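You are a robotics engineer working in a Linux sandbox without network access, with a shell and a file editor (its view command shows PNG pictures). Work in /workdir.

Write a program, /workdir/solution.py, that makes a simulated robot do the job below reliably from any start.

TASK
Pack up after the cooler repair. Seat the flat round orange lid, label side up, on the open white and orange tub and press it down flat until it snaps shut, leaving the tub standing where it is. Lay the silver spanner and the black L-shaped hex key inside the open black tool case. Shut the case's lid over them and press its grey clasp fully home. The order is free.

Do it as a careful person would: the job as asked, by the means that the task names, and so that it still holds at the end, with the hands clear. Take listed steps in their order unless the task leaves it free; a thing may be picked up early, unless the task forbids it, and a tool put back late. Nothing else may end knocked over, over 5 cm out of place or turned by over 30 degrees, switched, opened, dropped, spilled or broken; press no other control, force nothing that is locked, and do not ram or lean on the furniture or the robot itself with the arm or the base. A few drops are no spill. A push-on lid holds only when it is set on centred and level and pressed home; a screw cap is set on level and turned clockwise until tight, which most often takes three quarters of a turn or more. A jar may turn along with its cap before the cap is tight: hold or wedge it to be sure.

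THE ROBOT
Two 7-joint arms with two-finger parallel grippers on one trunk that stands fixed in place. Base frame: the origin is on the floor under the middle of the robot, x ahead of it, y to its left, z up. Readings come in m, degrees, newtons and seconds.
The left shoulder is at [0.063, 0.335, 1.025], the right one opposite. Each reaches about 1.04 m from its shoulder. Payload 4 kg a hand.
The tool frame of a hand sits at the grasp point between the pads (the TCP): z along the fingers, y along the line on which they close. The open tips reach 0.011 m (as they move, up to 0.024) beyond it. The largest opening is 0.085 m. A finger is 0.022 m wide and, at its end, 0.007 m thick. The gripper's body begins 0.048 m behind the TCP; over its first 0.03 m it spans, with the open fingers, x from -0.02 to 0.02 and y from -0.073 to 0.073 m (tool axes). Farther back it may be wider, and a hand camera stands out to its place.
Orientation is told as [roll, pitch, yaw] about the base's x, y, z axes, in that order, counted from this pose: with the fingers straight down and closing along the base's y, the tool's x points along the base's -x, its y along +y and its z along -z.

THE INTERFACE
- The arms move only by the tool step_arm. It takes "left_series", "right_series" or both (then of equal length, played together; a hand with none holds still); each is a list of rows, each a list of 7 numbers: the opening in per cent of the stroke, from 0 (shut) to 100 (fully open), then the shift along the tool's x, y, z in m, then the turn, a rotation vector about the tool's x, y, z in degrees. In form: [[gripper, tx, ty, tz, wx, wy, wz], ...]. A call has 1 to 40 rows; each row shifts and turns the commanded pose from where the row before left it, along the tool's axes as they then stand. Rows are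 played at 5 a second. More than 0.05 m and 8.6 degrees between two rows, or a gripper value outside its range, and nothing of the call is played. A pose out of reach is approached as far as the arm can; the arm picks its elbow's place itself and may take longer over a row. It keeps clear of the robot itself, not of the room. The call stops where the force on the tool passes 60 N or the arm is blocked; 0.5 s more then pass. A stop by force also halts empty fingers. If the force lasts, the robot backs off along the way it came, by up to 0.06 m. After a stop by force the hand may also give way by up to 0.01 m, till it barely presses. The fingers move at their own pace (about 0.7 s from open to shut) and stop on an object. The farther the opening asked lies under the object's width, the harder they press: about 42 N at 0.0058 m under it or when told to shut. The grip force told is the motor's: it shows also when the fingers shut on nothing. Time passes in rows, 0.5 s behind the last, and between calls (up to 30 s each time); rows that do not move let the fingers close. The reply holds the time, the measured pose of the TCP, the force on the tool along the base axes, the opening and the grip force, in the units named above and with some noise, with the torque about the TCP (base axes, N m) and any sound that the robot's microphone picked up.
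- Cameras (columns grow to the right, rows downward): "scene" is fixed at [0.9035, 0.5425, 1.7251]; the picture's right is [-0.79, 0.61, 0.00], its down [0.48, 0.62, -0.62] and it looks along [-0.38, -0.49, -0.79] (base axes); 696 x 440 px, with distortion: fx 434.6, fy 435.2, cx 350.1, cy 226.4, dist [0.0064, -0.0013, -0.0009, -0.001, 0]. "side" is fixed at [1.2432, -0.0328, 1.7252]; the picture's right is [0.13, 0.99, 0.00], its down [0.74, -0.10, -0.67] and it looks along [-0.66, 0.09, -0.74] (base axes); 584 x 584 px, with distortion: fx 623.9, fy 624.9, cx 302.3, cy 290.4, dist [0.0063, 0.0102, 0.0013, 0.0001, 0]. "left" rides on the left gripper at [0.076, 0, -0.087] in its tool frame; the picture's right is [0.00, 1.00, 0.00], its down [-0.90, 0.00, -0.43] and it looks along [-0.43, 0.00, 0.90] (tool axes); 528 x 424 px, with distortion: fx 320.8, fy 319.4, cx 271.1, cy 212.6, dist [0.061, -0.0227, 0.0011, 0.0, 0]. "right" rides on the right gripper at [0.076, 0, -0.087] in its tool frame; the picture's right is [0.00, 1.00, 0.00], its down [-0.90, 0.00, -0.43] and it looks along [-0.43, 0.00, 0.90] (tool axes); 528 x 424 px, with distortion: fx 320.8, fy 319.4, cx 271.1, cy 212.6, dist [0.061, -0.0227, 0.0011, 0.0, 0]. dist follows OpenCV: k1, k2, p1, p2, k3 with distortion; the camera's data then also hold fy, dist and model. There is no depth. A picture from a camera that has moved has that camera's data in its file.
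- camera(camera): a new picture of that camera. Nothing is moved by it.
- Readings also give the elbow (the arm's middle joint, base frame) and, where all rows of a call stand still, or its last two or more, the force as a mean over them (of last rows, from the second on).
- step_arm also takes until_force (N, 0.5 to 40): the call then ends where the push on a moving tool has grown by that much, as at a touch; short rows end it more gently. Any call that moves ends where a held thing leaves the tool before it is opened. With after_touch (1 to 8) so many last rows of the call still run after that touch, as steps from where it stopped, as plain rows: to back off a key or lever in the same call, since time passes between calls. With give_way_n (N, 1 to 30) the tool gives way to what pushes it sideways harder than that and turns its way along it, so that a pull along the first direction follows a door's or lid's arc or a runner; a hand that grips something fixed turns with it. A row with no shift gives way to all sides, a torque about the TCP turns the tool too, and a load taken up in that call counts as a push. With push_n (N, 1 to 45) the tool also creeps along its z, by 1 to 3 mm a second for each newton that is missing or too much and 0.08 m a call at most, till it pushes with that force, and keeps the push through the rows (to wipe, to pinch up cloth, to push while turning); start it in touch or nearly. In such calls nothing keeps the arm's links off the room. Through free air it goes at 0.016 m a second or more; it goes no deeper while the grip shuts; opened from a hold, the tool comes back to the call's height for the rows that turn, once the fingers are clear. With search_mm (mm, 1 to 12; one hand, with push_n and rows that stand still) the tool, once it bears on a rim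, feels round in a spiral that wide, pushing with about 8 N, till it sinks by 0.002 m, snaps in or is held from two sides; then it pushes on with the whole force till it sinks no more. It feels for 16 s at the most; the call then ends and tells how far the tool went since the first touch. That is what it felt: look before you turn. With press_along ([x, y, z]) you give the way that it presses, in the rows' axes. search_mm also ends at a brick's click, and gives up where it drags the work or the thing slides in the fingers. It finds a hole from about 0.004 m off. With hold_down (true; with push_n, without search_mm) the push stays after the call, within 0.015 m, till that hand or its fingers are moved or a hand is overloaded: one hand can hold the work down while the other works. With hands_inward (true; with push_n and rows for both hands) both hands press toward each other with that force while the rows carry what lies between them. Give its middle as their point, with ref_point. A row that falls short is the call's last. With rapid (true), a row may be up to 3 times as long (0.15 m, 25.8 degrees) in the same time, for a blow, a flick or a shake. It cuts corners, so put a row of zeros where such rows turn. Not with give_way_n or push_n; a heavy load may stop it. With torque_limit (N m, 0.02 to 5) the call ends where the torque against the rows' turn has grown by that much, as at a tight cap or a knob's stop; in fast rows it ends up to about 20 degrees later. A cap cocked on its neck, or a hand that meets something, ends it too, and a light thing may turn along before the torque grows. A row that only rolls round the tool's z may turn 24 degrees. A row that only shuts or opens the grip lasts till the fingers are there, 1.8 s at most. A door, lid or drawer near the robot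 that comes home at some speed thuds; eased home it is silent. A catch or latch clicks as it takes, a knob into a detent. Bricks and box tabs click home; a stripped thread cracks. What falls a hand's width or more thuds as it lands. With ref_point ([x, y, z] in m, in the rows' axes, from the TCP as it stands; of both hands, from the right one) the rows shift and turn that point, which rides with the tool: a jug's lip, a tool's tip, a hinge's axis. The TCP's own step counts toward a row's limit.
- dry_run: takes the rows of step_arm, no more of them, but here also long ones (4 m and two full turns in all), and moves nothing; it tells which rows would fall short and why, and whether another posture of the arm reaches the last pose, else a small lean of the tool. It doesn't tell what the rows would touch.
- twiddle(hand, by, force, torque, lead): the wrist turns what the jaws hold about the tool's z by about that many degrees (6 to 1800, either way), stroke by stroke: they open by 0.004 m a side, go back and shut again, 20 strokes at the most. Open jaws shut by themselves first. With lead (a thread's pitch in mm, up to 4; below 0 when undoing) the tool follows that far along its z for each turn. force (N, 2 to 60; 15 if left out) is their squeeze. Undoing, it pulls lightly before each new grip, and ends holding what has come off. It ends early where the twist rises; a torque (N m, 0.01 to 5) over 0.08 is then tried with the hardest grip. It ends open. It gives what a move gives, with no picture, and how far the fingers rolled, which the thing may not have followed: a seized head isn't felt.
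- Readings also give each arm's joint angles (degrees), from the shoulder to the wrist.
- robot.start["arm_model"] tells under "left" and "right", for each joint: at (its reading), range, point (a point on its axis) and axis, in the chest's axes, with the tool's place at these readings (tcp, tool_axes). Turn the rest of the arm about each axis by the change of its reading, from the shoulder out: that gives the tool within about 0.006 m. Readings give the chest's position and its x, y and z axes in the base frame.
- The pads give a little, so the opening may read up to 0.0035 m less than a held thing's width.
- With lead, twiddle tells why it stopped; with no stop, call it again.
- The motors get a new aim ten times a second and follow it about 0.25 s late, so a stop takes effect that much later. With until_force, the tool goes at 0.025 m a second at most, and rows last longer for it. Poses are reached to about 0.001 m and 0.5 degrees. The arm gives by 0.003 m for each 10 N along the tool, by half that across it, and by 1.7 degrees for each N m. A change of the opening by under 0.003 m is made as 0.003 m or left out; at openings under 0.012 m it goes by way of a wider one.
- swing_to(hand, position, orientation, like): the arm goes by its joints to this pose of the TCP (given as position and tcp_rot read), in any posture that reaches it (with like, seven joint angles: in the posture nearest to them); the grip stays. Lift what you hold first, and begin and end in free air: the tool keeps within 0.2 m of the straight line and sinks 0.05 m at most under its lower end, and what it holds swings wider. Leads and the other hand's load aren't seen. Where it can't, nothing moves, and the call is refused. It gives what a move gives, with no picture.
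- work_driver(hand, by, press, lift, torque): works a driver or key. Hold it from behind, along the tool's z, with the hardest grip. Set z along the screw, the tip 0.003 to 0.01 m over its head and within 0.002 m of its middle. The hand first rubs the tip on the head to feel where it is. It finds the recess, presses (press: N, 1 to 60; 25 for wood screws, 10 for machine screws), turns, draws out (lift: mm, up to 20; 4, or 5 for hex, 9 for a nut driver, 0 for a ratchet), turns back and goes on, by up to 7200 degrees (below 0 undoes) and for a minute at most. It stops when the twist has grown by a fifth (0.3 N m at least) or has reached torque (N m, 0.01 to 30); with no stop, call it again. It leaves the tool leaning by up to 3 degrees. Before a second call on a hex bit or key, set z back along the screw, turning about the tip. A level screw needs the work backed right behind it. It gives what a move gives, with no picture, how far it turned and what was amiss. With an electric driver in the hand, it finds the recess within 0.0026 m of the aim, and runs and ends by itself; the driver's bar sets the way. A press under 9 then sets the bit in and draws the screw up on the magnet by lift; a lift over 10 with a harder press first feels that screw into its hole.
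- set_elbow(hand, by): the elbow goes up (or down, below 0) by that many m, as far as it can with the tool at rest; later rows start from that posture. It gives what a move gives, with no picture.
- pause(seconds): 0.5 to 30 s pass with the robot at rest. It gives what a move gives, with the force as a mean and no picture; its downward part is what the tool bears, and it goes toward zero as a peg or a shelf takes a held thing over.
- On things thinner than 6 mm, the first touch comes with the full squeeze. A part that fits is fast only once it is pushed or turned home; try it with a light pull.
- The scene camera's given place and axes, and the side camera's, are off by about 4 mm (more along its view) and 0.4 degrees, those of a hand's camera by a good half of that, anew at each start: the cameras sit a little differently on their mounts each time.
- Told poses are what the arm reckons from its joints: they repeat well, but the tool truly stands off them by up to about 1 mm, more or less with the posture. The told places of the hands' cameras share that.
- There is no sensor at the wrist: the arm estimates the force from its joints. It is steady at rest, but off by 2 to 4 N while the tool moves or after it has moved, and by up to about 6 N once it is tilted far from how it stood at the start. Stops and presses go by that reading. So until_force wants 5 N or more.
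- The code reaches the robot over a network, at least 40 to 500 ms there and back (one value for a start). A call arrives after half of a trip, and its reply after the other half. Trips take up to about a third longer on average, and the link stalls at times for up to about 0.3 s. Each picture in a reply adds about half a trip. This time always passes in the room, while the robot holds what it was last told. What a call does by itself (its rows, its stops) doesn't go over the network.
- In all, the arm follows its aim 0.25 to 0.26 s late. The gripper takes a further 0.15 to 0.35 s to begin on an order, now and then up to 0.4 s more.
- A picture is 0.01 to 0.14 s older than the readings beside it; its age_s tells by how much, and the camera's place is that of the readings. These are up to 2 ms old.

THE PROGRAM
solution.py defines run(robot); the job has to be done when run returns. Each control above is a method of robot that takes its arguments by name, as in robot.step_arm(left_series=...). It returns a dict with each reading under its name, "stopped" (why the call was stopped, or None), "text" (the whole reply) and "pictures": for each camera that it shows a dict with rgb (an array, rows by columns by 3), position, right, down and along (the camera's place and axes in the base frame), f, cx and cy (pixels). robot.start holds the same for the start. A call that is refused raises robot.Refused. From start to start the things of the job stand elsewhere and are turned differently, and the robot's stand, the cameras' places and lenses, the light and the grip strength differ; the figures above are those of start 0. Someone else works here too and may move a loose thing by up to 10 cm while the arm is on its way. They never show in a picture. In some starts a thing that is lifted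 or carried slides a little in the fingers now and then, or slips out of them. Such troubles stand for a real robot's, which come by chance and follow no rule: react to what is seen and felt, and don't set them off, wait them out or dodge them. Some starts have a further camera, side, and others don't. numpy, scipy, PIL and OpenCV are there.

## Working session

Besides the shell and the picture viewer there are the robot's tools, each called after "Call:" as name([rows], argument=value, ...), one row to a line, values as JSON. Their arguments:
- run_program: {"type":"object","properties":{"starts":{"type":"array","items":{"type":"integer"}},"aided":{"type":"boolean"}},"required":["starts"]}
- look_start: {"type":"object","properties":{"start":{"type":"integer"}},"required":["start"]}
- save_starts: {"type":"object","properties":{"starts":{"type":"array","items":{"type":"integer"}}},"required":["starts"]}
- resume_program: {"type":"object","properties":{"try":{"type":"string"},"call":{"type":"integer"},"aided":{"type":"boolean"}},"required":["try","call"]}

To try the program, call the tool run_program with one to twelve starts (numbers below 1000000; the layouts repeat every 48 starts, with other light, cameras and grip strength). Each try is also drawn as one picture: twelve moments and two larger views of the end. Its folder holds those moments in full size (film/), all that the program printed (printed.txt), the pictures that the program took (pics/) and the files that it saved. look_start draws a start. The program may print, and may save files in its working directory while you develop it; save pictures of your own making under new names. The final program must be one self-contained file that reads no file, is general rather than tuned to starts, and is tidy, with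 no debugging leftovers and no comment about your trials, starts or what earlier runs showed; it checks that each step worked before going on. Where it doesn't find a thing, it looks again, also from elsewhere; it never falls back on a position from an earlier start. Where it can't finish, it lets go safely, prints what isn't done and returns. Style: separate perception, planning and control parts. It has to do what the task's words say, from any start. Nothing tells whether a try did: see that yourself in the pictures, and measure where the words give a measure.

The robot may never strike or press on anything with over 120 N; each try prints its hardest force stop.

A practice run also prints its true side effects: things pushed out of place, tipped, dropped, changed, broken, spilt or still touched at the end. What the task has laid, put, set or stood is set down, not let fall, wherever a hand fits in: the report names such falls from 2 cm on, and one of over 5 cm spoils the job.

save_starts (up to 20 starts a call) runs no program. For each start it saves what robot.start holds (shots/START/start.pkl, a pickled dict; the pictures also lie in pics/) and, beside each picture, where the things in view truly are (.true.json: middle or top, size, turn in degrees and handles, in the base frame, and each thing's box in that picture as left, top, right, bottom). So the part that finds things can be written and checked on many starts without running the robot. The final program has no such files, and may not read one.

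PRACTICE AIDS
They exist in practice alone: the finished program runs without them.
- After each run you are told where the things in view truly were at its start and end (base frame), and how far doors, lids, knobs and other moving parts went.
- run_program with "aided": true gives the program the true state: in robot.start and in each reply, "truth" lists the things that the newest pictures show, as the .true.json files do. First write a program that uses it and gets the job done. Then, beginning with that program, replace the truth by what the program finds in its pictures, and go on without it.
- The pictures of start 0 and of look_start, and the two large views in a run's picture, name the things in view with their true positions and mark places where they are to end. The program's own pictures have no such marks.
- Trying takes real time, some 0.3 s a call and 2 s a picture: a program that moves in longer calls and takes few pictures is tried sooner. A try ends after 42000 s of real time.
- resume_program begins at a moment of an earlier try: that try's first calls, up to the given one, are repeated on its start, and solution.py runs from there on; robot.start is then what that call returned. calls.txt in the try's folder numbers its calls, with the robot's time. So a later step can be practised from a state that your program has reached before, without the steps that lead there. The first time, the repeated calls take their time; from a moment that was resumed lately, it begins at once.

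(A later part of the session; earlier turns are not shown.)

```bash
cd /workdir && cat src/p0*.py src/p1*.py
```

```text
"""Pack up after the cooler repair.

The spanner and the hex key are laid in the tool case, the case is eased shut and
its clasp pressed home, and the orange lid is seated on the tub and snapped on.

Parts: geometry, the things' shapes, perception, planning, control, the job.
Lengths are in metres in the base frame, angles in degrees unless they are joints'.
"""
import contextlib
import copy
import heapq
import itertools
import re
from collections import namedtuple

import cv2
import numpy as np
from scipy import ndimage
from scipy.spatial.distance import cdist
from scipy.spatial.transform import Rotation

# ================================================================ geometry

UP = np.array([0.0, 0.0, 1.0])
FINGERS_DOWN = np.diag([-1.0, 1.0, -1.0])
HANDS = ("left", "right")

Pose = namedtuple("Pose", "p R")    # place, and axes as columns


def other_hand(hand):
    return "right" if hand == "left" else "left"


def unit(v):
    return np.asarray(v, float) / np.linalg.norm(v)


def cos(angle):
    return np.cos(np.radians(angle))


def sin(angle):
    return np.sin(np.radians(angle))


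def heading(yaw):
    """The level direction at this yaw."""
    return np.stack([cos(yaw), sin(yaw), np.zeros_like(yaw, float)], -1)


def yaw_of(v):
    return np.degrees(np.arctan2(v[1], v[0]))


def wrapped(angle, period=360):
    return (angle + period / 2) % period - period / 2


def turn(axis, angle):
    return Rotation.from_rotvec(np.radians(angle) * unit(axis)).as_matrix()


def yawed(yaw):
    c, s = cos(yaw), sin(yaw)
    return np.array([[c, -s, 0.0], [s, c, 0.0], [0.0, 0.0, 1.0]])


def turn_between(R, Q):
    """The rotation vector, in R's own axes, that takes R to Q."""
    return Rotation.from_matrix(R.T @ Q).as_rotvec(degrees=True)


def tool_axes(z, x):
    """Axes with the fingers along z and the camera's side as near to x as can be."""
    z = unit(z)
    x = unit(x - z * (x @ z))
    return np.column_stack([x, np.cross(z, x), z])


def leaning(lean, yaw):
    """The fingers' direction, tipped from straight down toward this yaw."""
    return sin(lean) * heading(yaw) - cos(lean) * UP


def shifted(pose, by):
    return Pose(pose.p + by, pose.R)


def level_gap(a, b):
    return float(np.hypot(a[0] - b[0], a[1] - b[1]))


def between(a, b, step, step_turn):
    """Poses along the straight way from a to b, without a itself."""
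    spin = turn_between(a.R, b.R)
    n = int(max(np.linalg.norm(b.p - a.p) / step, np.linalg.norm(spin) / step_turn)) + 1
    parts = np.arange(1, n + 1) / n
    turns = Rotation.from_rotvec(np.outer(parts, spin), degrees=True).as_matrix()
    return [Pose(a.p + t * (b.p - a.p), a.R @ Q) for t, Q in zip(parts, turns)]


def traced(poses, step=0.03, step_turn=12):
    """The way through these poses in small steps."""
    return poses[:1] + [x for a, b in zip(poses, poses[1:]) for x in between(a, b, step, step_turn)]


class Block:
    """A box, whose upright edges may be rounded out by a radius: with no width, a cylinder."""

    def __init__(self, centre, half, axes=np.eye(3), radius=0.0, margin=0.005):
        self.centre, self.half, self.axes = np.asarray(centre, float), np.asarray(half, float), axes
        self.radius, self.margin = radius, margin

    @classmethod
    def spanning(cls, origin, axes, low, high, **more):
        low, high = np.array(low), np.array(high)
        return cls(origin + axes @ (low + high) / 2, (high - low) / 2, axes, **more)

    def distance(self, points):
        out = np.abs((points - self.centre) @ self.axes) - self.half
        side = np.hypot(np.maximum(out[..., 0], 0), np.maximum(out[..., 1], 0)) - self.radius
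        return np.hypot(np.maximum(side, 0), np.maximum(out[..., 2], 0))

    def corners(self, grow=0.0):
        signs = np.array(list(itertools.product((-1, 1), repeat=3)))
        points = signs * (self.half + grow)
        if self.radius:
            points = (points[:, None] + self.radius * heading(np.arange(0, 360, 30))).reshape(-1, 3)
        return self.centre + points @ self.axes.T


# ================================================================ the things' shapes

BENCH = 0.880               # height of the bench top
LID_RADIUS = 0.059
LID_HEIGHT = 0.0095
LABEL_RADIUS = 0.0415
TUB_RADIUS = 0.055
TUB_HEIGHT = 0.089
LID_ON_TUB = 0.094          # height of the lid's top while it lies loose on the tub


def on_bench(x, y, height=0.0):
    return np.array([x, y, BENCH + height])


def upright_cylinder(foot, radius, height, margin=0.005):
    return Block(foot + UP * height / 2, (0, 0, height / 2), radius=radius, margin=margin)


def tub_block(rim):
    return upright_cylinder(on_bench(*rim[:2]), TUB_RADIUS, TUB_HEIGHT)


def lid_block(top):
    return upright_cylinder(top - UP * LID_HEIGHT, LID_RADIUS, LID_HEIGHT, margin=0.002)


class Placed:
    """Something that stands on the bench, with its own level axes."""

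    def __init__(self, x, y, yaw):
        self.origin, self.yaw, self.axes = on_bench(x, y), yaw, yawed(yaw)

    def at(self, *local):
        return self.origin + np.array(local, float).squeeze() @ self.axes.T

    def box(self, low, high, **more):
        return Block.spanning(self.origin, self.axes, low, high, **more)

    def moved_from(self, before):
        """How far it has moved, with a turn counted at a tenth of a metre from its middle."""
        return level_gap(self.origin, before.origin) + 0.1 * np.radians(abs(wrapped(self.yaw - before.yaw)))


class Bench(Placed):
    """The bench, from its front left corner; its x leads inward from the front edge."""

    def depth(self, points):
        return (points - self.origin) @ self.axes[:, 0]

    def holds(self, points):
        local = (points - self.origin) @ self.axes
        return (local[..., 0] > 0) & (local[..., 1] < 0)

    def blocks(self):
        return {"bench": self.box((0, -2.2, -0.3), (1.2, 0, 0), margin=0.002),
                "chair": self.box((0.15, 0.02, -0.5), (1.2, 0.6, 0.12), margin=0.01)}


class Cooler(Placed):
    HALF = np.array([0.162, 0.275])
    RED_HEIGHT, HEIGHT = 0.19, 0.315

    def red_part(self):
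        return self.box((*-self.HALF, 0), (*self.HALF, self.RED_HEIGHT))

    def blocks(self):
        wide, long = self.HALF
        return {"cooler": self.box((-wide, -long, 0), (wide, long, self.HEIGHT), margin=0.018),
                "cooler handles": self.box((-0.085, -long - 0.035, 0), (0.085, long + 0.035, 0.1), margin=0.01),
                "cooler latch": self.box((-wide - 0.025, -0.06, 0), (wide + 0.025, 0.06, 0.08), margin=0.01)}


class Case(Placed):
    """The tool case, from the middle of its floor; its x leads from the hinge to the clasp."""
    HALF = np.array([0.098, 0.129])
    INNER = np.array([0.09, 0.12])
    FLOOR, WALL, TOP = 0.004, 0.026, 0.035
    HINGE = np.array([-0.101, 0.0, 0.028])
    CLASP = np.array([0.1035, 0.0, 0.012])
    FLAP_LENGTH, FLAP_WIDTH = 0.030, 0.028
    LID_LENGTH = 0.2
    STAYS_OPEN = (85, 106)      # between these angles; from less the lid falls shut

    def __init__(self, x, y, yaw, opening):
        super().__init__(x, y, yaw)
        self.opening = opening

    def lid_axes(self, opening):
        c, s = cos(opening), sin(opening)
        return self.axes @ np.array([[c, 0, -s], [0, 1, 0], [s, 0, c]])

    def tray(self):
        return self.box((*-self.HALF, 0), (*self.HALF, self.WALL), margin=0.002)

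    def lid(self, opening=None):
        axes = self.lid_axes(self.opening if opening is None else opening)
        return Block.spanning(self.at(self.HINGE), axes, (0.002, -self.HALF[1], -0.002),
                              (self.LID_LENGTH, self.HALF[1], 0.007), margin=0.004)

    def shell(self):
        return [self.tray(), self.lid()]

    def outlined(self):
        """The blocks whose edges show against the bench, each with the spacing of the points to look at."""
        body = self.box((*-self.HALF, 0.004), (*self.HALF, (self.WALL if self.opening else self.TOP) - 0.001))
        flap = self.box((self.HALF[0], -self.FLAP_WIDTH / 2, 0.012), (0.133, self.FLAP_WIDTH / 2, 0.019))
        return [(body, 0.014), (flap, 0.004)]

    def floor(self):
        return self.box((*-self.INNER, self.FLOOR), (*self.INNER, self.FLOOR))

    def flap(self):
        """The clasp, as it sticks out when it is open."""
        half = self.FLAP_WIDTH / 2
        return self.box((self.HALF[0], -half, 0.006), (self.CLASP[0] + self.FLAP_LENGTH, half, 0.016), margin=0.002)

    def handle(self):
        return self.box((-0.055, -self.HALF[1] - 0.037, 0), (0.055, -self.HALF[1], 0.02), margin=0.002)

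    def blocks(self):
        return {"case": self.tray(), "case lid": self.lid(), "case handle": self.handle(), "clasp": self.flap()}

    def room_inside(self, points):
        """How far these points lie inside the walls, at the least."""
        return (self.INNER - np.abs((points - self.origin) @ self.axes)[..., :2]).min((-1, -2))


class Tool(Placed):
    """A flat tool, from the place where it is gripped; its x runs along the shaft."""

    def __init__(self, kind, x, y, yaw, mirrored=False, level=0.0):
        super().__init__(x, y, yaw)
        self.kind, self.mirrored = kind, mirrored
        self.level = level      # of what it lies on, over the bench

    def outline(self):
        """Points along the tool's middle line."""
        return self.at(self.kind.spine * (1, -1 if self.mirrored else 1, 0))

    def put(self, origin, spin):
        return Tool(self.kind, *origin[:2], self.yaw + spin, self.mirrored, self.level)

    def riding(self, before, after):
        """Where it lies once the thing that it lies in has moved."""
        return self.put(after.at((self.origin - before.origin) @ before.axes), after.yaw - before.yaw)


class ToolKind:
    """A tool's shape: straight bars (from, to, width), and free ends (place, direction)."""

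    def __init__(self, name, bars, ends, grip_width, thickness):
        self.name, self.grip_width, self.thickness = name, grip_width, thickness
        self.bars, self.ends = bars, ends
        self.spine = np.vstack([np.linspace((*a, 0), (*b, 0), 8) for a, b, _ in bars])


SPANNER = ToolKind("spanner", [((-0.072, 0), (0.072, 0), 0.012)],
                   [((-0.074, 0), 180), ((0.074, 0), 0)], grip_width=0.011, thickness=0.007)
HEX_KEY = ToolKind("hex key", [((-0.054, 0), (0.036, 0), 0.005), ((0.038, 0.006), (0.038, 0.031), 0.005)],
                   [((-0.055, 0), 180), ((0.038, 0.033), 90)], grip_width=0.005, thickness=0.005)
TOOLS = (SPANNER, HEX_KEY)


class Scene:
    """What is known of the bench and the things on it. Of lid and tub: the middle of the top.

    tools holds those that lie on the bench, stowed those that lie in the case, by their kind.
    """

    def __init__(self):
        self.bench = self.cooler = self.case = self.tub = self.lid = None
        self.tools, self.stowed, self.clutter = {}, {}, []
        self.case_in_sight = False
        self.case_home = None       # where the case is to be left
        self.case_handled = False   # whether the robot has touched it since it was last seen

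    def lid_is_on_tub(self):
        return self.lid is not None and self.lid[2] > BENCH + TUB_HEIGHT

    def move_case(self, case):
        if self.case is None:
            self.case_home = case.origin
        elif not self.case_handled and level_gap(case.origin, self.case.origin) > 0.02:
            self.case_home = self.case_home + case.origin - self.case.origin    # someone else wants it there
        self.stowed = {kind: tool.riding(self.case, case) for kind, tool in self.stowed.items()}
        self.case, self.case_handled = case, False

    def blocks(self):
        blocks = {f"clutter {i}": block for i, block in enumerate(self.clutter)}
        for thing in (self.bench, self.cooler, self.case):
            blocks.update(thing.blocks() if thing else {})
        if self.tub is not None:
            blocks["tub"] = tub_block(self.tub)
        if self.lid is not None:
            blocks["lid"] = lid_block(self.lid)
        return blocks

    def standing(self, but=()):
        """The things on the bench, which hide it from a camera."""
        return [block for name, block in self.blocks().items()
                if not name.startswith(("bench", "chair", "clutter", *but))]
```

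```bash
cd /workdir && cat src/p2*.py
```

```text
# ================================================================ perception

class View:
    """One picture with its camera, and the colour measures that the finders work on.

    The measures are relative to the bench's wood in the same picture, which takes out
    the exposure. Pixels that the robot itself covers are NaN.
    """
    THIN = 3    # masks and silhouettes are worked out on every third pixel

    def __init__(self, picture, robot_balls):
        self.eye = np.array(picture["position"], float)
        axes = np.column_stack([picture["right"], picture["down"], picture["along"]])
        self.axes = Rotation.from_matrix(axes).as_matrix()
        self.K = np.array([[picture["f"], 0, picture["cx"]],
                           [0, picture.get("fy", picture["f"]), picture["cy"]], [0, 0, 1.0]])
        self.dist = np.array(picture.get("dist", [0] * 5), float)
        rgb = cv2.GaussianBlur(np.asarray(picture["rgb"], np.float32), (0, 0), 0.7)
        self.shape = rgb.shape[:2]
        rows, columns = np.mgrid[:self.shape[0]:self.THIN, :self.shape[1]:self.THIN]
        self.rays = self.rays_through(np.stack([columns, rows], -1))
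        rgb[self.full_size(self.covered_by(robot_balls))] = np.nan
        r, g, b = np.moveaxis(rgb, -1, 0)
        wood = (r - b > 0.3 * r + 8) & (r < 2.1 * g)
        tint = (r - b) / (r + b + 10)
        wood_warm, wood_tint, wood_red = 80.0, 0.5, 150.0
        if wood.mean() > 0.02:
            wood_warm, wood_tint, wood_red = (np.percentile(image[wood], 60) for image in (r - b, tint, r))
        self.warm = (r - b) / wood_warm     # near 0 on black, grey and white, glare or not
        self.tint = tint / wood_tint        # likewise, but near 1 on the wood even in deep shadow
        self.bright = r / wood_red
        self.pale = b / wood_red
        self.crimson = (r - 2 * g) / wood_red

    def rays_through(self, pixels):
        flat = cv2.undistortPoints(pixels.reshape(-1, 1, 2).astype(float), self.K, self.dist)[:, 0]
        rays = np.column_stack([flat, np.ones(len(flat))]) @ self.axes.T
        return (rays / np.linalg.norm(rays, axis=1, keepdims=True)).reshape(*pixels.shape[:-1], 3)

    def covered_by(self, balls):
        to = balls[:, :3] - self.eye
        far = np.linalg.norm(to, axis=1)
        radius = balls[:, 3] + 0.004
        seen = (to @ self.axes[:, 2] > radius) & (far > 1.5 * radius)
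        to, far, radius = to[seen], far[seen], radius[seen]
        return (self.rays @ to.T > np.sqrt(far ** 2 - radius ** 2)).any(-1)

    def thinned(self, image):
        return image[::self.THIN, ::self.THIN]

    def full_size(self, mask):
        return np.kron(mask, np.ones((self.THIN, self.THIN), bool))[:self.shape[0], :self.shape[1]]

    def pixels(self, points):
        local = (points - self.eye) @ self.axes
        depth = np.maximum(local[..., 2], 0.01)
        x, y = local[..., 0] / depth, local[..., 1] / depth
        r2 = np.minimum(x * x + y * y, 2.0)
        k1, k2, p1, p2, k3 = self.dist
        gain = 1 + r2 * (k1 + r2 * (k2 + r2 * k3))
        u = x * gain + 2 * p1 * x * y + p2 * (r2 + 2 * x * x)
        v = y * gain + p1 * (r2 + 2 * y * y) + 2 * p2 * x * y
        return np.stack([self.K[0, 0] * u + self.K[0, 2], self.K[1, 1] * v + self.K[1, 2]], -1)

    def sample(self, image, points):
        """The image's values where these points show."""
        uv = self.pixels(points)
        return ndimage.map_coordinates(image, [uv[..., 1], uv[..., 0]], order=1, cval=np.nan)

    def pixel_size(self, point):
        return np.linalg.norm(point - self.eye) / self.K[0, 0]

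    def ground(self, height=0.0):
        """Where the thinned pixels' rays meet the level at this height over the bench."""
        far = (BENCH + height - self.eye[2]) / np.minimum(self.rays[..., 2], -0.05)
        return self.eye + far[..., None] * self.rays

    def silhouette(self, blocks, grow=0.0):
        """The thinned pixels that these blocks cover."""
        mask = np.zeros(self.rays.shape[:2], np.uint8)
        for block in blocks:
            uv = np.clip(self.pixels(block.corners(grow)) / self.THIN, -2000, 2000)
            cv2.fillConvexPoly(mask, cv2.convexHull(np.round(uv * 8).astype(np.int32)), 1, shift=3)
        return mask.view(bool)

    def without(self, image, blocks, grow=0.004):
        """The image with these blocks blanked out."""
        return np.where(self.full_size(self.silhouette(blocks, grow)), np.nan, image)


def climb(score, start, steps, halvings=3):
    """The parameters near start at which score is highest, and that score."""
    best, value = np.array(start, float), score(np.array(start, float))
    single = [sign * step for step in np.diag(steps) if step.any() for sign in (1, -1)]
    double = [a + b for a, b in itertools.combinations(single, 2) if (a + b).any()]
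    for scale in 0.5 ** np.arange(halvings + 1):
        for _ in range(15):
            before = value
            for moves in (single, double):
                for move in moves if value <= before else ():
                    tried = score(best + scale * move)
                    if tried > value:
                        best, value = best + scale * move, tried
            if value <= before:
                break
    return best, value


def agreement(contrast, full):
    """From -1 to 1, how well a contrast bears a shape out; 0 where nothing is seen."""
    return np.tanh(np.nan_to_num(contrast) / full)


def work_area(height, step, around=None, reach=0.16):
    """A level grid of points over the part of the bench that the arms reach, or round a place."""
    low, high = ((0.2, -0.9), (1.06, 0.72)) if around is None else (around[:2] - reach, around[:2] + reach)
    x, y = np.meshgrid(np.arange(low[0], high[0], step), np.arange(low[1], high[1], step), indexing="ij")
    return np.stack([x, y, np.full_like(x, BENCH + height)], -1)


def peaks(scores, count, apart):
    """Indices of the highest local maxima of a map."""
    tops = np.argwhere(scores == ndimage.maximum_filter(scores, apart))
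    return [tuple(i) for i in tops[np.argsort(-scores[tuple(tops.T)])[:count]]]


# ---------------------------------------------------------------- bench and cooler

def find_border(views, origin, inward, span, offsets, tilts):
    """The straight border of the wood: its offset from origin along inward, its tilt, its quality."""
    along = np.arange(*span, 0.01)[:, None]

    def score(offset, tilt):
        normal = yawed(tilt) @ inward
        line = origin + offset * inward + along * np.cross(UP, normal)
        total = 0.0
        for view in views:
            gap = 2 * view.pixel_size(origin + offset * inward) * normal
            wood, floor, far = view.sample(view.warm, np.stack([line + gap, line - gap, line - 8 * gap]))
            total += np.sum(agreement(wood - np.fmax(floor, far), 0.3))
        return total / len(along)

    start = max(itertools.product(offsets, tilts), key=lambda x: score(*x))
    (offset, tilt), quality = climb(lambda x: score(*x), start, (0.002, 0.5))
    return offset, tilt, quality


def find_bench(views):
    x, yaw, quality = find_border(views, on_bench(0, 0), heading(0), (-0.6, 0.6),
                                  np.arange(0.15, 0.7, 0.004), range(-6, 7, 2))
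    if quality < 0.25:
        return None
    front = Placed(x, 0, yaw)
    end, _, quality = find_border(views, front.origin, -front.axes[:, 1], (0.02, 0.5),
                                  np.arange(-0.9, -0.3, 0.004), [0])
    return Bench(*front.at(0, -end if quality > 0.25 else 0.9, 0)[:2], yaw)


def find_bench_edge(view, bench, near):
    """The bench, with its front edge measured anew beside a place."""
    inward = bench.axes[:, 0]
    foot = on_bench(*(near - bench.depth(near) * inward)[:2])
    offset, _, quality = find_border([view], foot, inward, (-0.15, 0.15), np.arange(-0.016, 0.017, 0.001), [0])
    return Bench(*bench.at(offset, 0, 0)[:2], bench.yaw) if quality > 0.2 else bench


def fit_silhouette(views, evidence, shape, starts, steps):
    """The parameters for which shape's blocks cover the most evidence in all views."""
    def score(x):
        blocks = shape(x)
        return sum(weights[view.silhouette(blocks)].sum() for view, weights in zip(views, evidence))

    likely = sorted(starts, key=score, reverse=True)[:6]
    return max((climb(score, x, steps) for x in likely), key=lambda fit: fit[1])


def find_cooler(views, bench):
    evidence, red_points = [], []
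    for view in views:
        coloured = np.clip(2 * view.thinned(view.warm) - 0.6, 0, 1)
        weights = np.nan_to_num(coloured * np.clip(view.thinned(view.crimson) / 0.12, -1, 1))
        weights *= bench.holds(view.ground())
        evidence.append(weights)
        red_points.append(view.ground(0.05)[weights > 0.6])
    red_points = np.vstack(red_points)
    if len(red_points) < 100:
        return None
    x, y, _ = np.median(red_points, axis=0)
    starts = itertools.product(x + np.arange(-0.06, 0.25, 0.06), y + np.arange(-0.24, 0.25, 0.06),
                               range(-90, 90, 15))
    pose, _ = fit_silhouette(views, evidence, lambda p: [Cooler(*p).red_part()], starts, (0.03, 0.03, 6))
    return Cooler(*pose)


# ---------------------------------------------------------------- tool case

def case_evidence(view, bench):
    """For each thinned pixel: 1 if it is black as the case is, -1 if it is wood."""
    black = np.clip(np.minimum(0.42 - view.thinned(view.warm), 0.7 - view.thinned(view.tint)) / 0.15, -1, 1)
    too_pale = np.clip((view.thinned(view.pale) - 0.75) / 0.1, 0, 1)
    black = np.where(black > 0, black * (1 - too_pale) * bench.holds(view.ground()), black)
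    return np.nan_to_num(black)


def block_outline(view, block, spacing):
    """Points on those edges of a block that bound it in the picture, and the outward direction at each."""
    points, outward = [np.zeros((0, 3))], [np.zeros((0, 3))]
    eye = (view.eye - block.centre) @ block.axes
    for along in range(3):
        i, j = (along + 1) % 3, (along + 2) % 3
        length = block.half[along] - spacing
        for a, b in itertools.product((1, -1), repeat=2):
            if length > 0 and (a * eye[i] > block.half[i]) != (b * eye[j] > block.half[j]):
                off = a * block.half[i] * block.axes[:, i] + b * block.half[j] * block.axes[:, j]
                spots = np.linspace(-length, length, int(2 * length / spacing) + 1)
                normal = unit(np.cross(block.axes[:, along], view.eye - block.centre - off))
                points.append(block.centre + off + np.outer(spots, block.axes[:, along]))
                outward.append(np.tile(normal * np.sign(normal @ off), (len(spots), 1)))
    return np.vstack(points), np.vstack(outward)


def outline_agreement(view, block, spacing, gap):
    """How well the picture shows something grey inside the block's outline, and wood outside."""
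    points, outward = block_outline(view, block, spacing)
    inside, outside = view.sample(view.tint, np.stack([points - gap * outward, points + gap * outward]))
    return agreement(outside - inside, 0.5).sum()


def find_case(views, bench, others, last=None, lid_known=False):
    """The case and how its lid stands. It is sought near its last place, if there is one."""
    evidence = []
    for view in views:
        weights = case_evidence(view, bench)
        evidence.append(np.where(view.silhouette(others), np.minimum(weights, 0), weights))
    if last is None:
        dark = np.vstack([view.ground(0.03)[ndimage.binary_erosion(weights > 0.5, iterations=4)]
                          for view, weights in zip(views, evidence)])
        if len(dark) < 50:
            return None
        centre, yaws = np.median(dark, axis=0), range(0, 360, 20)
    else:
        centre, yaws = last.origin, last.yaw + np.array([-25, 0, 25])

    def fit(opening, free):
        def case_at(p):
            return Case(*p[:3], np.clip(p[3], *Case.STAYS_OPEN) if free else opening)

        shifts = np.arange(-0.1, 0.11, 0.05)
        starts = itertools.product(centre[0] + shifts, centre[1] + shifts, yaws, [opening])
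        pose, value = fit_silhouette(views, evidence, lambda p: case_at(p).shell(), starts, (0.02, 0.02, 8, 6 * free))
        return case_at(pose), value

    if lid_known:
        case, value = fit(last.opening, False)
    else:
        was_shut = last is not None and last.opening == 0
        case, value = max(fit(95, True), fit(0, False),
                          key=lambda found: found[1] * (1.08 if (found[0].opening == 0) == was_shut else 1))
    covered = sum(np.abs(weights[view.silhouette(case.shell())]).sum() for view, weights in zip(views, evidence))
    return fit_case_outline(views, case) if covered > 300 and value > 0.8 * covered else None


def fit_case_outline(views, case):
    pose = (*case.origin[:2], case.yaw)
    for gap in (0.008, 0.004, 0.002):
        def score(p):
            return sum(outline_agreement(view, block, spacing, max(gap, 1.5 * view.pixel_size(case.origin)))
                       for view in views for block, spacing in Case(*p, case.opening).outlined())

        pose, _ = climb(score, pose, (gap, gap, 300 * gap), 2)
    return Case(*pose, case.opening)


# ---------------------------------------------------------------- round things

RING = heading(np.arange(0, 360, 10))


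def label_agreement(view, centres):
    """How well the picture shows the lid's white label, with orange round it, at these centres."""
    gap = 1.5 * view.pixel_size(centres.reshape(-1, 3).mean(0))
    rings = centres[..., None, :] + RING * np.array([LABEL_RADIUS - gap, LABEL_RADIUS + gap]).reshape(
        2, *[1] * (centres.ndim + 1))
    inside, outside = view.sample(view.pale - 0.5 * view.warm, rings)
    return agreement(inside - outside, 0.5).mean(-1)


def rim_agreement(view, centres):
    """How well the picture shows the tub's white rim, against the wood or against the paste."""
    gap = 1.3 * view.pixel_size(centres.reshape(-1, 3).mean(0))
    radii = np.array([TUB_RADIUS - gap, TUB_RADIUS + gap, TUB_RADIUS - 0.002 + gap, TUB_RADIUS - 0.002 - gap])
    rim, wood, wall, paste = view.sample(view.pale, centres[..., None, :] + RING * radii.reshape(
        4, *[1] * (centres.ndim + 1)))
    facing = RING @ unit(view.eye - centres.reshape(-1, 3).mean(0)) > 0.25
    return agreement(np.where(facing, wall - paste, rim - wood), 0.25).mean(-1)


def find_circle(view, agree, height, accept, around=None):
    """The best place at this height for a round thing that accept bears out, and its quality."""
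    grid = work_area(height, 0.004, around)
    rough = np.nan_to_num(view.sample(view.pale, grid), nan=0.4)
    edges = np.hypot(*np.gradient(rough))
    found = []
    for radius in (LABEL_RADIUS, TUB_RADIUS):
        ring = np.zeros((35, 35), np.float32)
        cv2.circle(ring, (17, 17), int(round(radius / 0.004)), 1)
        votes = cv2.filter2D(np.minimum(edges, 0.1).astype(np.float32), -1, ring)
        for index in peaks(votes, 6, 7):
            place, quality = climb(lambda p: agree(view, on_bench(*p, height)), grid[index][:2], (0.003, 0.003), 4)
            if accept(on_bench(*place, height)):
                found.append((quality, tuple(place)))
    quality, place = max(found, default=(0.0, (0, 0)))
    return on_bench(*place, height), quality


def disc_mean(view, image, centre, radii):
    values = view.sample(image, centre + RING * np.reshape(radii, (-1, 1, 1)))
    return np.nanmean(values) if np.isfinite(values).mean() > 0.4 else np.nan


def best_sighting(sightings, least):
    thing, quality = max(sightings, key=lambda sighting: sighting[1])
    return thing if quality > least else None


def find_lid(views, heights=(LID_HEIGHT, LID_ON_TUB), around=None):
    """The middle of the orange lid's top, at that of these heights over the bench which fits its size."""
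    def sighting(view, height):
        def accept(centre):
            return (disc_mean(view, view.pale, centre, [0.02, 0.03]) > 0.7
                    and disc_mean(view, view.warm, centre, [0.02, 0.03]) < 0.6
                    and disc_mean(view, view.warm, centre, [0.047, 0.052]) > 0.55)

        return find_circle(view, label_agreement, height, accept, around)

    return best_sighting(itertools.starmap(sighting, itertools.product(views, heights)), 0.45)


def find_tub(views, around=None):
    """The middle of the open tub's rim."""
    def sighting(view):
        def accept(centre):
            return (disc_mean(view, view.warm, centre, [0.015, 0.025, 0.035]) > 0.5
                    and disc_mean(view, view.bright, centre, [0.015, 0.03, 0.045]) > 0.95)

        return find_circle(view, rim_agreement, TUB_HEIGHT, accept, around)

    return best_sighting(map(sighting, views), 0.45)


def looks_unchanged(before, after, thing, hiding):
    """Whether two pictures from one place show the same where a thing stood and is not hidden."""
    change = after.thinned(after.tint - before.tint)[after.silhouette([thing]) & ~after.silhouette(hiding, 0.002)]
    change = np.abs(change[np.isfinite(change)])
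    return len(change) < 10 or np.mean(change > 0.45) < 0.25


def find_clutter(views, bench, known):
    """Other grey things that stand on the bench, as low cylinders."""
    step, height = 0.005, 0.03
    grid = work_area(height, step)
    warmth = np.array([view.sample(view.without(view.warm, known, 0.015), grid) for view in views])
    grey = (np.nan_to_num(warmth).max(0) < 0.42) & np.isfinite(warmth).any(0) & bench.holds(grid - (0.03, -0.03, 0))
    labels, count = ndimage.label(ndimage.binary_opening(grey, np.ones((9, 9))))
    blocks = []
    for index in range(1, count + 1):
        (x, y), radius = cv2.minEnclosingCircle(grid[labels == index][:, :2].astype(np.float32))
        blocks.append(upright_cylinder(on_bench(x, y), radius + step, 0.05))
    return blocks


# ---------------------------------------------------------------- tools

def tool_probes(kind):
    """Triples of points (on the tool, and off it on two sides) in its own axes, with their weights."""
    triples, weights = [], []
    for a, b, width in kind.bars:
        a, b = np.array([*a, 0]), np.array([*b, 0])
        across = (width / 2 + 0.0045) * np.cross(UP, unit(b - a))
        if kind is SPANNER:
            a, b = 0.72 * a, 0.72 * b
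        spots = np.linspace(a, b, int(np.linalg.norm(b - a) / 0.007) + 2)
        triples += [(p, p + across, p - across) for p in spots]
        weights += [np.sqrt(np.linalg.norm(b - a)) / len(spots)] * len(spots)
    for place, yaw in kind.ends:
        end, out = np.array([*place, 0]), heading(yaw)
        depths = (0.019, 0.023) if kind is SPANNER else (0.003, 0.008)
        for inside, outside in zip(depths, (0.004, 0.012)):
            triples.append((end - inside * out, end + outside * out, end + outside * out))
            weights.append(0.035)
    return np.array(triples), np.array(weights) / sum(weights)


def tool_contrast(view, kind, in_case):
    """An image in which this kind of tool is darker than what it lies on."""
    if in_case:
        return np.log(view.bright + 0.05) * (-1.0 if kind is SPANNER else 2.0)
    warm = np.log(np.maximum(view.warm, 0) + 0.3)
    if kind is SPANNER:
        return warm - 0.7 * np.log(view.pale + 0.1)
    return warm + np.log(view.bright + 0.1)


def find_tool(views, kind, scene, around=None, in_case=False):
    """The tool, lying on the open bench or on the floor of the case."""
    level = Case.FLOOR if in_case else 0.0
    step, height = 0.002, level + kind.thickness / 2
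    triples, weights = tool_probes(kind)
    grid = work_area(height, step, around)
    sides = (1,) if kind is SPANNER else (1, -1)

    def quality(values, full):
        return agreement(np.minimum(values[..., 1], values[..., 2]) - values[..., 0], full) @ weights

    def sighting(view):
        if in_case:
            image = view.without(tool_contrast(view, kind, True), [scene.case.lid()])
            image[~view.full_size(view.silhouette([scene.case.floor()]))] = np.nan
        else:
            image = view.without(tool_contrast(view, kind, False), scene.standing())
            image[~view.full_size(scene.bench.holds(view.ground()))] = np.nan
        top = view.sample(image, grid)
        if np.isnan(top).all():
            return None, 0.0
        filled = np.nan_to_num(top, nan=np.nanmedian(top))
        groove = ndimage.grey_closing(filled, size=11) - filled
        groove[np.isnan(top) | (filled > ndimage.minimum_filter(filled, 3) + 0.1)] = 0
        spots = np.argwhere(groove > max(0.15, np.partition(groove.ravel(), -1500)[-1500]))
        if not len(spots):
            return None, 0.0
        rough = []
        for side, yaw in itertools.product(sides, range(0, 360 if len(sides) > 1 else 180, 4)):
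            offsets = np.round((triples * (1, side, 0)) @ yawed(yaw).T / step).astype(int)
            rows = np.clip(spots[:, 0, None, None] + offsets[..., 0], 0, top.shape[0] - 1)
            columns = np.clip(spots[:, 1, None, None] + offsets[..., 1], 0, top.shape[1] - 1)
            scores = quality(top[rows, columns], 0.25)
            rough.append((scores.max(), side, yaw, tuple(spots[scores.argmax()])))
        fits = []
        for _, side, yaw, spot in sorted(rough, reverse=True)[:4]:
            def seen(p):
                return view.sample(image, on_bench(p[0], p[1], height) + (triples * (1, side, 0)) @ yawed(p[2]).T)

            pose, _ = climb(lambda p: quality(seen(p), 1.0), (*grid[spot][:2], yaw), (0.002, 0.002, 2))
            fits.append((Tool(kind, *pose, side < 0, level), quality(seen(pose), 0.25)))
        return max(fits, key=lambda fit: fit[1])

    return best_sighting(map(sighting, views), 0.65)
```

```bash
cd /workdir && sed -n 1,380p src/p3*.py
```

```text
# ================================================================ planning

STROKE = 0.085      # the gripper's largest opening


def tip_reach(opening):
    """How far the finger tips stand beyond the TCP; they swing forward as they shut."""
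    return np.sqrt(0.0575 ** 2 - (0.037 - (STROKE - opening) / 2) ** 2) - 0.033


FINGER_BALLS = 10   # so many of a hand's balls, the first ones, are its fingers


def hand_balls(opening):
    """Balls (x, y, z, radius in the tool's axes) that fill the hand up to the wrist."""
    tip, half = tip_reach(opening), opening / 2
    finger = [(x, half + 0.004, tip - back, 0.007) for x in (-0.005, 0.005) for back in (0.007, 0.019)]
    finger += [(0, half + 0.008, tip - 0.033, 0.013)]
    linkage = [(0, half + 0.015, tip - 0.05, 0.018), (0, 0.039 + 0.38 * half, -0.052, 0.02),
               (0, 0.046 + 0.15 * half, -0.075, 0.019), (0.056, 0.027, -0.15, 0.024)]
    middle = [(0, 0, -0.07, 0.028), (-0.04, 0, -0.1, 0.024), (0.081, 0, -0.097, 0.026),
              (0.056, 0, -0.15, 0.024), (0, 0, -0.31, 0.06)]
    middle += [(0, 0, z, 0.043) for z in (-0.11, -0.145, -0.18, -0.215, -0.255)]
    mirror = np.array([1, -1, 1, 1])
    return np.vstack([finger, finger * mirror, linkage, linkage * mirror, middle])


def carried(balls, poses):
    """The balls in the base frame, for each of these poses of the tool."""
    places, axes = np.array([pose.p for pose in poses]), np.array([pose.R for pose in poses])
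    centres = places[:, None] + np.einsum("nij,bj->nbi", axes, balls[:, :3])
    return np.concatenate([centres, np.broadcast_to(balls[:, 3:], (*centres.shape[:2], 1))], -1)


class Arm:
    """One arm's kinematics, from the model that the robot gives. Joint angles are in radians."""
    WRIST = 0.31    # from the wrist's middle to the TCP

    def __init__(self, start, hand):
        model, chest = start["arm_model"][hand], np.array(start["chest axes"]).T
        origin = np.array(start["chest position"])
        self.zero = np.radians(model["at"])
        self.low, self.high = np.radians(model["range"]).T
        self.points = np.array(model["point"]) @ chest.T + origin
        self.axes = np.array([unit(axis) for axis in model["axis"]]) @ chest.T
        self.tool = Pose(chest @ model["tcp"] + origin,
                         Rotation.from_matrix(chest @ np.array(model["tool_axes"]).T).as_matrix())
        self.cross = np.array([np.cross(np.eye(3), axis) for axis in self.axes])
        self.shoulder = self.points[1]

    def forward(self, q):
        """The tool's pose, and a point on each joint's axis and that axis."""
        d = (q - self.zero)[:, None, None]
        turns = np.eye(3) + np.sin(d) * self.cross + (1 - np.cos(d)) * self.cross @ self.cross
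        R, t = np.eye(3), np.zeros(3)
        points, axes = np.empty((7, 3)), np.empty((7, 3))
        for i in range(7):
            points[i], axes[i] = R @ self.points[i] + t, R @ self.axes[i]
            R = R @ turns[i]
            t = points[i] - R @ self.points[i]
        return Pose(R @ self.tool.p + t, R @ self.tool.R), points, axes

    def link_balls(self, q):
        """Balls that fill the forearm and the outer part of the upper arm."""
        _, points, _ = self.forward(q)
        centres = np.vstack([np.linspace(points[5], points[3], 7)[1:], np.linspace(points[3], points[1], 8)[1:5]])
        return np.column_stack([centres, np.full(len(centres), 0.055)])

    def balls(self, q, hand):
        """The hand's balls and the links', in this posture."""
        return np.vstack([carried(hand, [self.forward(q)[0]])[0], self.link_balls(q)])

    def stretch(self, poses):
        """How far the wrist is from the shoulder, for each pose."""
        return np.linalg.norm([pose.p - self.WRIST * pose.R[:, 2] - self.shoulder for pose in poses], axis=1)

    def solve(self, goal, q, rounds=25):
        """The posture near q that reaches the pose, whatever the joints' ranges; or None."""
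        for _ in range(rounds):
            pose, points, axes = self.forward(q)
            error = np.r_[goal.p - pose.p, 0.3 * Rotation.from_matrix(goal.R @ pose.R.T).as_rotvec()]
            if error @ error < 1e-7:
                return q
            J = np.vstack([np.cross(axes, pose.p - points).T, 0.3 * axes.T])
            change = J.T @ np.linalg.solve(J @ J.T + 1e-4 * np.eye(6), error)
            q = q + change * min(1, 0.5 / np.abs(change).max())
        return None

    def within(self, q, spare=0.07):
        return q is not None and (q > self.low + spare).all() and (q < self.high - spare).all()

    def follow(self, q, poses):
        """The postures that the arm runs through along these poses, or None if it cannot."""
        postures = []
        for pose in poses:
            before, q = q, self.solve(pose, q, 12)
            if not self.within(q) or np.abs(q - before).max() > 0.7:
                return None
            postures.append(q)
        return postures

    def strain(self, q):
        """How awkward a posture is: near the joints' ends, twisted, or with a straight wrist."""
        nearness = np.minimum(q - self.low, self.high - q)
        return (2 * np.sum(np.maximum(0.4 - nearness, 0) ** 2) + 0.1 * q[2] ** 2 + 0.015 * (q[4] ** 2 + q[6] ** 2)
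                + max(0.3 - abs(q[5]), 0))

    def postures(self, pose):
        """Different postures that reach the pose with the elbow up, the easiest first."""
        wrist = pose.p - self.WRIST * pose.R[:, 2] - self.shoulder
        found = []
        for twist, (roll, bend) in itertools.product((0, -0.7, 0.7), ((0, 1), (1.6, 1.2), (-1.6, 1.2), (0, -0.7))):
            q = np.array([-np.arctan2(wrist[1], wrist[0]) + twist, 0.4, twist, 1.5, roll, bend, 0.0])
            spin = self.forward(q)[0].R.T @ pose.R[:, 0]
            q[6] = np.arctan2(spin[1], spin[0])
            q = self.solve(pose, q)
            if q is not None:
                q = (q + np.pi) % (2 * np.pi) - np.pi
                if self.within(q) and all(np.abs(q - other).max() > 0.25 for other in found):
                    found.append(q)
        return sorted(found, key=self.strain)


class Option:
    """One way to do a step: a hand, the poses it goes through, and what that costs.

    touches names the things that the fingers may touch, ignores those left out of the check.
    load holds balls for what the hand carries. Further details become attributes.
    """

    def __init__(self, cost, hand, poses, opening=0.0, touches=(), ignores=(), load=None, **details):
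        self.cost, self.hand, self.poses, self.opening = cost, hand, poses, opening
        self.touches, self.ignores, self.load = touches, ignores, load
        self.postures = self.route = None   # filled in by the planner; no route means a straight way
        vars(self).update(details)

    def resembles(self, other):
        mine, its = self.poses[0], other.poses[0]
        return (self.hand == other.hand and np.linalg.norm(mine.p - its.p) < 0.04
                and np.linalg.norm(turn_between(mine.R, its.R)) < 12)


def loaded_hand(opening, load):
    """A hand's balls with its load's put first, and how many of them are meant to touch things."""
    balls = hand_balls(opening)
    return (balls, FINGER_BALLS) if load is None else (np.vstack([load, balls]), FINGER_BALLS + len(load))


class Planner:
    """Picks among options those that the arm reaches clear of everything, and finds the way there."""
    ENOUGH_ROOM = 0.025
    TRAVEL_ROOMS = (0.06, 0.02)     # the room that is wished for on the way, and the least
    LONGEST, SHORTEST = 0.726, 0.25     # from shoulder to wrist

    def __init__(self, arms, scene, postures, failed=()):
        self.arms, self.postures, self.failed, self.reserved = arms, dict(postures), failed, {}
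        self.blocks = scene.blocks()
        self.blocks["pole"] = Block((-0.05, 0, 1.3), (0, 0, 0.6), radius=0.03, margin=0.015)
        self.blocks["platform"] = Block((0.05, 0, 0.7), (0.125, 0.46, 0.04), margin=0.015)
        for hand, arm in arms.items():
            self.blocks[hand + " shoulder"] = Block(arm.shoulder - 0.14 * UP, (0, 0, 0.16), radius=0.05)

    def supposing(self, hand, q):
        """A planner for the time when this arm stands in that posture."""
        later = copy.copy(self)
        later.postures = {**self.postures, hand: q}
        return later

    def with_blocks(self, changes):
        """A planner for the time when these things stand elsewhere, or are gone (None)."""
        later = copy.copy(self)
        later.blocks = {name: block for name, block in {**self.blocks, **changes}.items() if block}
        return later

    def reserving(self, plan):
        """A planner for the other arm, which keeps out of all the room that this plan needs."""
        later, arm = copy.copy(self), self.arms[plan.hand]
        balls = loaded_hand(plan.opening, plan.load)[0]
        postures = [self.postures[plan.hand], *plan.postures[::3], plan.postures[-1]]
        later.reserved = {plan.hand: np.vstack([arm.balls(q, balls) for q in postures])}
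        return later

    def other_arm(self, hand):
        other = other_hand(hand)
        if other in self.reserved:
            return self.reserved[other]
        return self.arms[other].balls(self.postures[other], hand_balls(STROKE / 2))

    def room(self, balls, other_arm, touching=0, touches=(), ignores=()):
        """The least clearance of these balls (poses by balls by 4); the first ones may touch some things."""
        least = 1.0
        for name, block in self.blocks.items():
            if name not in ignores:
                mine = balls[:, touching:] if name in touches else balls
                least = min(least, (block.distance(mine[..., :3]) - mine[..., 3]).min() - block.margin)
        flat = balls.reshape(-1, 4)
        return min(least, (cdist(flat[:, :3], other_arm[:, :3]) - flat[:, 3:] - other_arm[:, 3]).min() - 0.015)

    def within_reach(self, option):
        stretch = self.arms[option.hand].stretch(option.poses)
        return self.SHORTEST < stretch.min() and stretch.max() < self.LONGEST

    def plans(self, options, tries=40):
        """The options that can be done, the best first, each with its postures and route."""
        others = {hand: self.other_arm(hand) for hand in HANDS}
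        ranked = []
        for option in filter(self.within_reach, options):
            stretch = self.arms[option.hand].stretch(option.poses)
            balls, touching = loaded_hand(option.opening, option.load)
            room = self.room(carried(balls, traced(option.poses)), others[option.hand],
                             touching, option.touches, option.ignores)
            if room > 0:
                option.cost += 1.5 * max(1 - room / self.ENOUGH_ROOM, 0) ** 2 + 15 * max(stretch.max() - 0.7, 0)
                option.cost += 0.6 * sum(map(option.resembles, self.failed))
                ranked.append(option)
        ranked.sort(key=lambda option: option.cost)
        ready = []
        for option in ranked[:tries] + [None]:
            ready.sort(key=lambda plan: plan.cost)
            while ready and (option is None or ready[0].cost < option.cost + 0.2 or len(ready) > 7):
                plan = ready.pop(0)
                if plan.route is None or self.find_route(plan, others[plan.hand]):
                    yield plan
            if option and self.find_postures(option, others[option.hand]):
                ready.append(option)

    def best(self, options):
        return next(self.plans(options), None)

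    def travelling_hand(self, option):
        """Empty hands travel open, so that their camera sees."""
        return loaded_hand(STROKE if option.load is None else option.opening, option.load)[0]

    def clear_on_the_way(self, hand, postures, balls, other_arm, wanted):
        """Whether a way keeps its distance; near its ends, no more than the ends have is asked."""
        rooms = np.array([self.room(self.arms[hand].balls(q, balls)[None], other_arm) for q in postures])
        count = np.arange(len(rooms))
        asked = np.minimum(rooms[0] + 0.003 * count, rooms[-1] + 0.003 * count[::-1]) - 0.004
        return rooms[-1] > 0 and (rooms > np.minimum(asked, wanted)).all()

    def find_postures(self, option, other_arm):
        arm, now = self.arms[option.hand], self.postures[option.hand]
        way = traced(option.poses)
        firsts = [(q, True) for q in arm.postures(way[0])[:4]]
        straight = arm.follow(now, between(arm.forward(now)[0], way[0], 0.03, 8))
        if straight and self.clear_on_the_way(option.hand, [now] + straight, self.travelling_hand(option),
                                              other_arm, self.TRAVEL_ROOMS[0]):
            firsts.insert(0, (straight[-1], False))
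        found = []
        for first, swung in firsts:
            postures = arm.follow(first, way)
            if postures and self.room(np.array([arm.link_balls(q) for q in postures]), other_arm) > 0.01:
                travel = 0.25 + 0.04 * np.abs(first - now).max() if swung else 0
                found.append((max(map(arm.strain, postures)) + travel, postures, [] if swung else None))
        if found:
            strain, option.postures, option.route = min(found, key=lambda entry: entry[0])
            option.cost += strain
        return bool(found)

    def find_route(self, option, other_arm):
        return any(self.find_roomy_route(option, other_arm, wanted) for wanted in self.TRAVEL_ROOMS)

    def find_roomy_route(self, option, other_arm, wanted):
        """Postures to swing through to the option's first one: directly, or by way of higher ones."""
        hand, arm = option.hand, self.arms[option.hand]
        start, goal = self.postures[hand], option.postures[0]
        balls = self.travelling_hand(option)

        def raised(q):
            pose = arm.forward(q)[0]
            shifts = [0.1 * UP, -0.1 * pose.R[:, 2], 0.2 * UP - 0.06 * pose.R[:, 2], (1.27 - pose.p[2]) * UP]
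            ways = [arm.follow(q, between(pose, shifted(pose, shift), 0.05, 90)) for shift in shifts]
            return [way[-1] for way in ways if way]

        def drawn_in(q):
            return np.array([q[0], -0.2, 0.0, 1.3, q[4], np.clip(q[5], -1.3, 1.3), q[6]])

        nodes = [start, goal] + raised(start) + raised(goal) + [drawn_in(start), drawn_in(goal)]
        queue, done = [(0.0, [0])], set()
        while queue:
            length, path = heapq.heappop(queue)
            if path[-1] in done:
                continue
            if len(path) > 1:
                a, b = nodes[path[-2]], nodes[path[-1]]
                steps = np.linspace(a, b, int(np.abs(b - a).max() / 0.07) + 2)
                if not self.clear_on_the_way(hand, steps, balls, other_arm, wanted):
                    continue
            done.add(path[-1])
            if path[-1] == 1:
                option.route = [q for i, j in zip(path, path[1:]) for q in self.short_swings(arm, nodes[i], nodes[j])]
                return True
            for j in set(range(len(nodes))) - done:
                heapq.heappush(queue, (length + 0.3 + np.linalg.norm(nodes[j] - nodes[path[-1]]), path + [j]))
        return False

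    def short_swings(self, arm, a, b):
        """The swing from a to b, cut into pieces in each of which the tool keeps near a straight line."""
        places = np.array([arm.forward(q)[0].p for q in np.linspace(a, b, 7)])
        astray = np.linalg.norm(places - np.linspace(places[0], places[-1], 7), axis=1).max()
        if astray < 0.1 and places[:, 2].min() > min(places[0, 2], places[-1, 2]) - 0.025:
            return [b]
        return self.short_swings(arm, a, (a + b) / 2) + self.short_swings(arm, (a + b) / 2, b)


# ---------------------------------------------------------------- ways to look and to press

CAMERA_PLACE = np.array([0.076, 0.0, -0.087])   # in the tool's axes
CAMERA_AIM = 15     # what lies this far from the fingers' direction shows above their tips
FINGER_HALF_WIDTH, FINGER_END = 0.011, 0.007


def survey_pose(y, x=0.44):
    """High over the bench's front, with the camera looking down and ahead."""
    return Pose(np.array([x, y, 1.35]), tool_axes(leaning(43, 0), heading(0)))


def parking_options(hand):
    """Out of the other arm's way, with a view of this side of the bench."""
    ys = (0.36, 0.46, 0.58) if hand == "left" else (-0.38, -0.48, -0.6)
    return [Option(i, hand, [survey_pose(y)], STROKE) for i, y in enumerate(ys)]


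def viewing_options(planner, target, hands=HANDS, avoid=()):
    """Poses from which a hand's camera has a free sight of the target, away from the eyes in avoid."""
    for hand in hands:
        outward = yaw_of(target - planner.arms[hand].shoulder)
        other_arm = planner.other_arm(hand)
        for far, tilt, swivel in itertools.product((0.4, 0.5, 0.62, 0.74), (5, 18, 32, 44, 54), (0, -35, 35, -70, 70)):
            sight = leaning(tilt, outward + swivel)
            eye = target - far * sight
            line = np.linspace(target - 0.12 * sight, eye, 10)
            if planner.room(np.column_stack([line, np.linspace(0.05, 0.02, 10)])[None], other_arm) < -0.01:
                continue
            across = np.cross(UP, heading(outward + swivel))
            R = tool_axes(turn(across, -CAMERA_AIM) @ sight, heading(outward + swivel) + UP)
            seen_before = sum(np.linalg.norm(eye - old) < 0.15 for old in avoid)
            yield Option(tilt / 50 + abs(swivel) / 300 + far + seen_before, hand,
                         [Pose(eye - R @ CAMERA_PLACE, R)], STROKE)


def tip_on(point, R, opening=0.0):
    """The pose in which the lowest part of the finger tips is on the point."""
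    half = np.array([FINGER_HALF_WIDTH, opening / 2 + FINGER_END])
    lowest = -half * np.clip(R[2, :2] / 0.15, -1, 1)
    tips = point - R[:, :2] @ lowest
    tips[2] = point[2] + np.abs(R[2, :2]) @ half
    return Pose(tips - tip_reach(opening) * R[:, 2], R)


def backed_off(pose, far):
    return shifted(pose, -far * pose.R[:, 2])


def fingertip_axes(planner, hand, point, leans, swivels):
    """(cost, axes) for shut fingers that come down on a point: upright and unturned costs least."""
    outward = yaw_of(point - planner.arms[hand].shoulder)
    for lean in leans:
        for swivel, spin in itertools.product(swivels if lean else (0,), (0, -60, 60, -110, 110)):
            R = tool_axes(leaning(lean, outward + swivel), heading(outward + swivel)) @ yawed(spin)
            yield lean / 50 + abs(swivel) / 400 + abs(spin) / 300, R


def stroke_options(planner, points, touches, hands=HANDS):
    """Shut finger tips come down on the first point and go on through the others."""
    for hand in hands:
        for cost, R in fingertip_axes(planner, hand, points[0], (0, 12, 22, 31, 38), (0, -30, 30)):
            poses = [tip_on(point, R) for point in points]
            yield Option(cost, hand, [backed_off(poses[0], 0.12), *poses, shifted(poses[-1], 0.03 * UP),
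                                      backed_off(poses[-1], 0.1)], touches=touches)


# ---------------------------------------------------------------- ways to stow a tool

def tool_opening(kind):
    return kind.grip_width + 0.019


def tool_grip_pose(tool, lean, side):
    R = tool_axes(leaning(lean, tool.yaw), side * tool.axes[:, 0])
```

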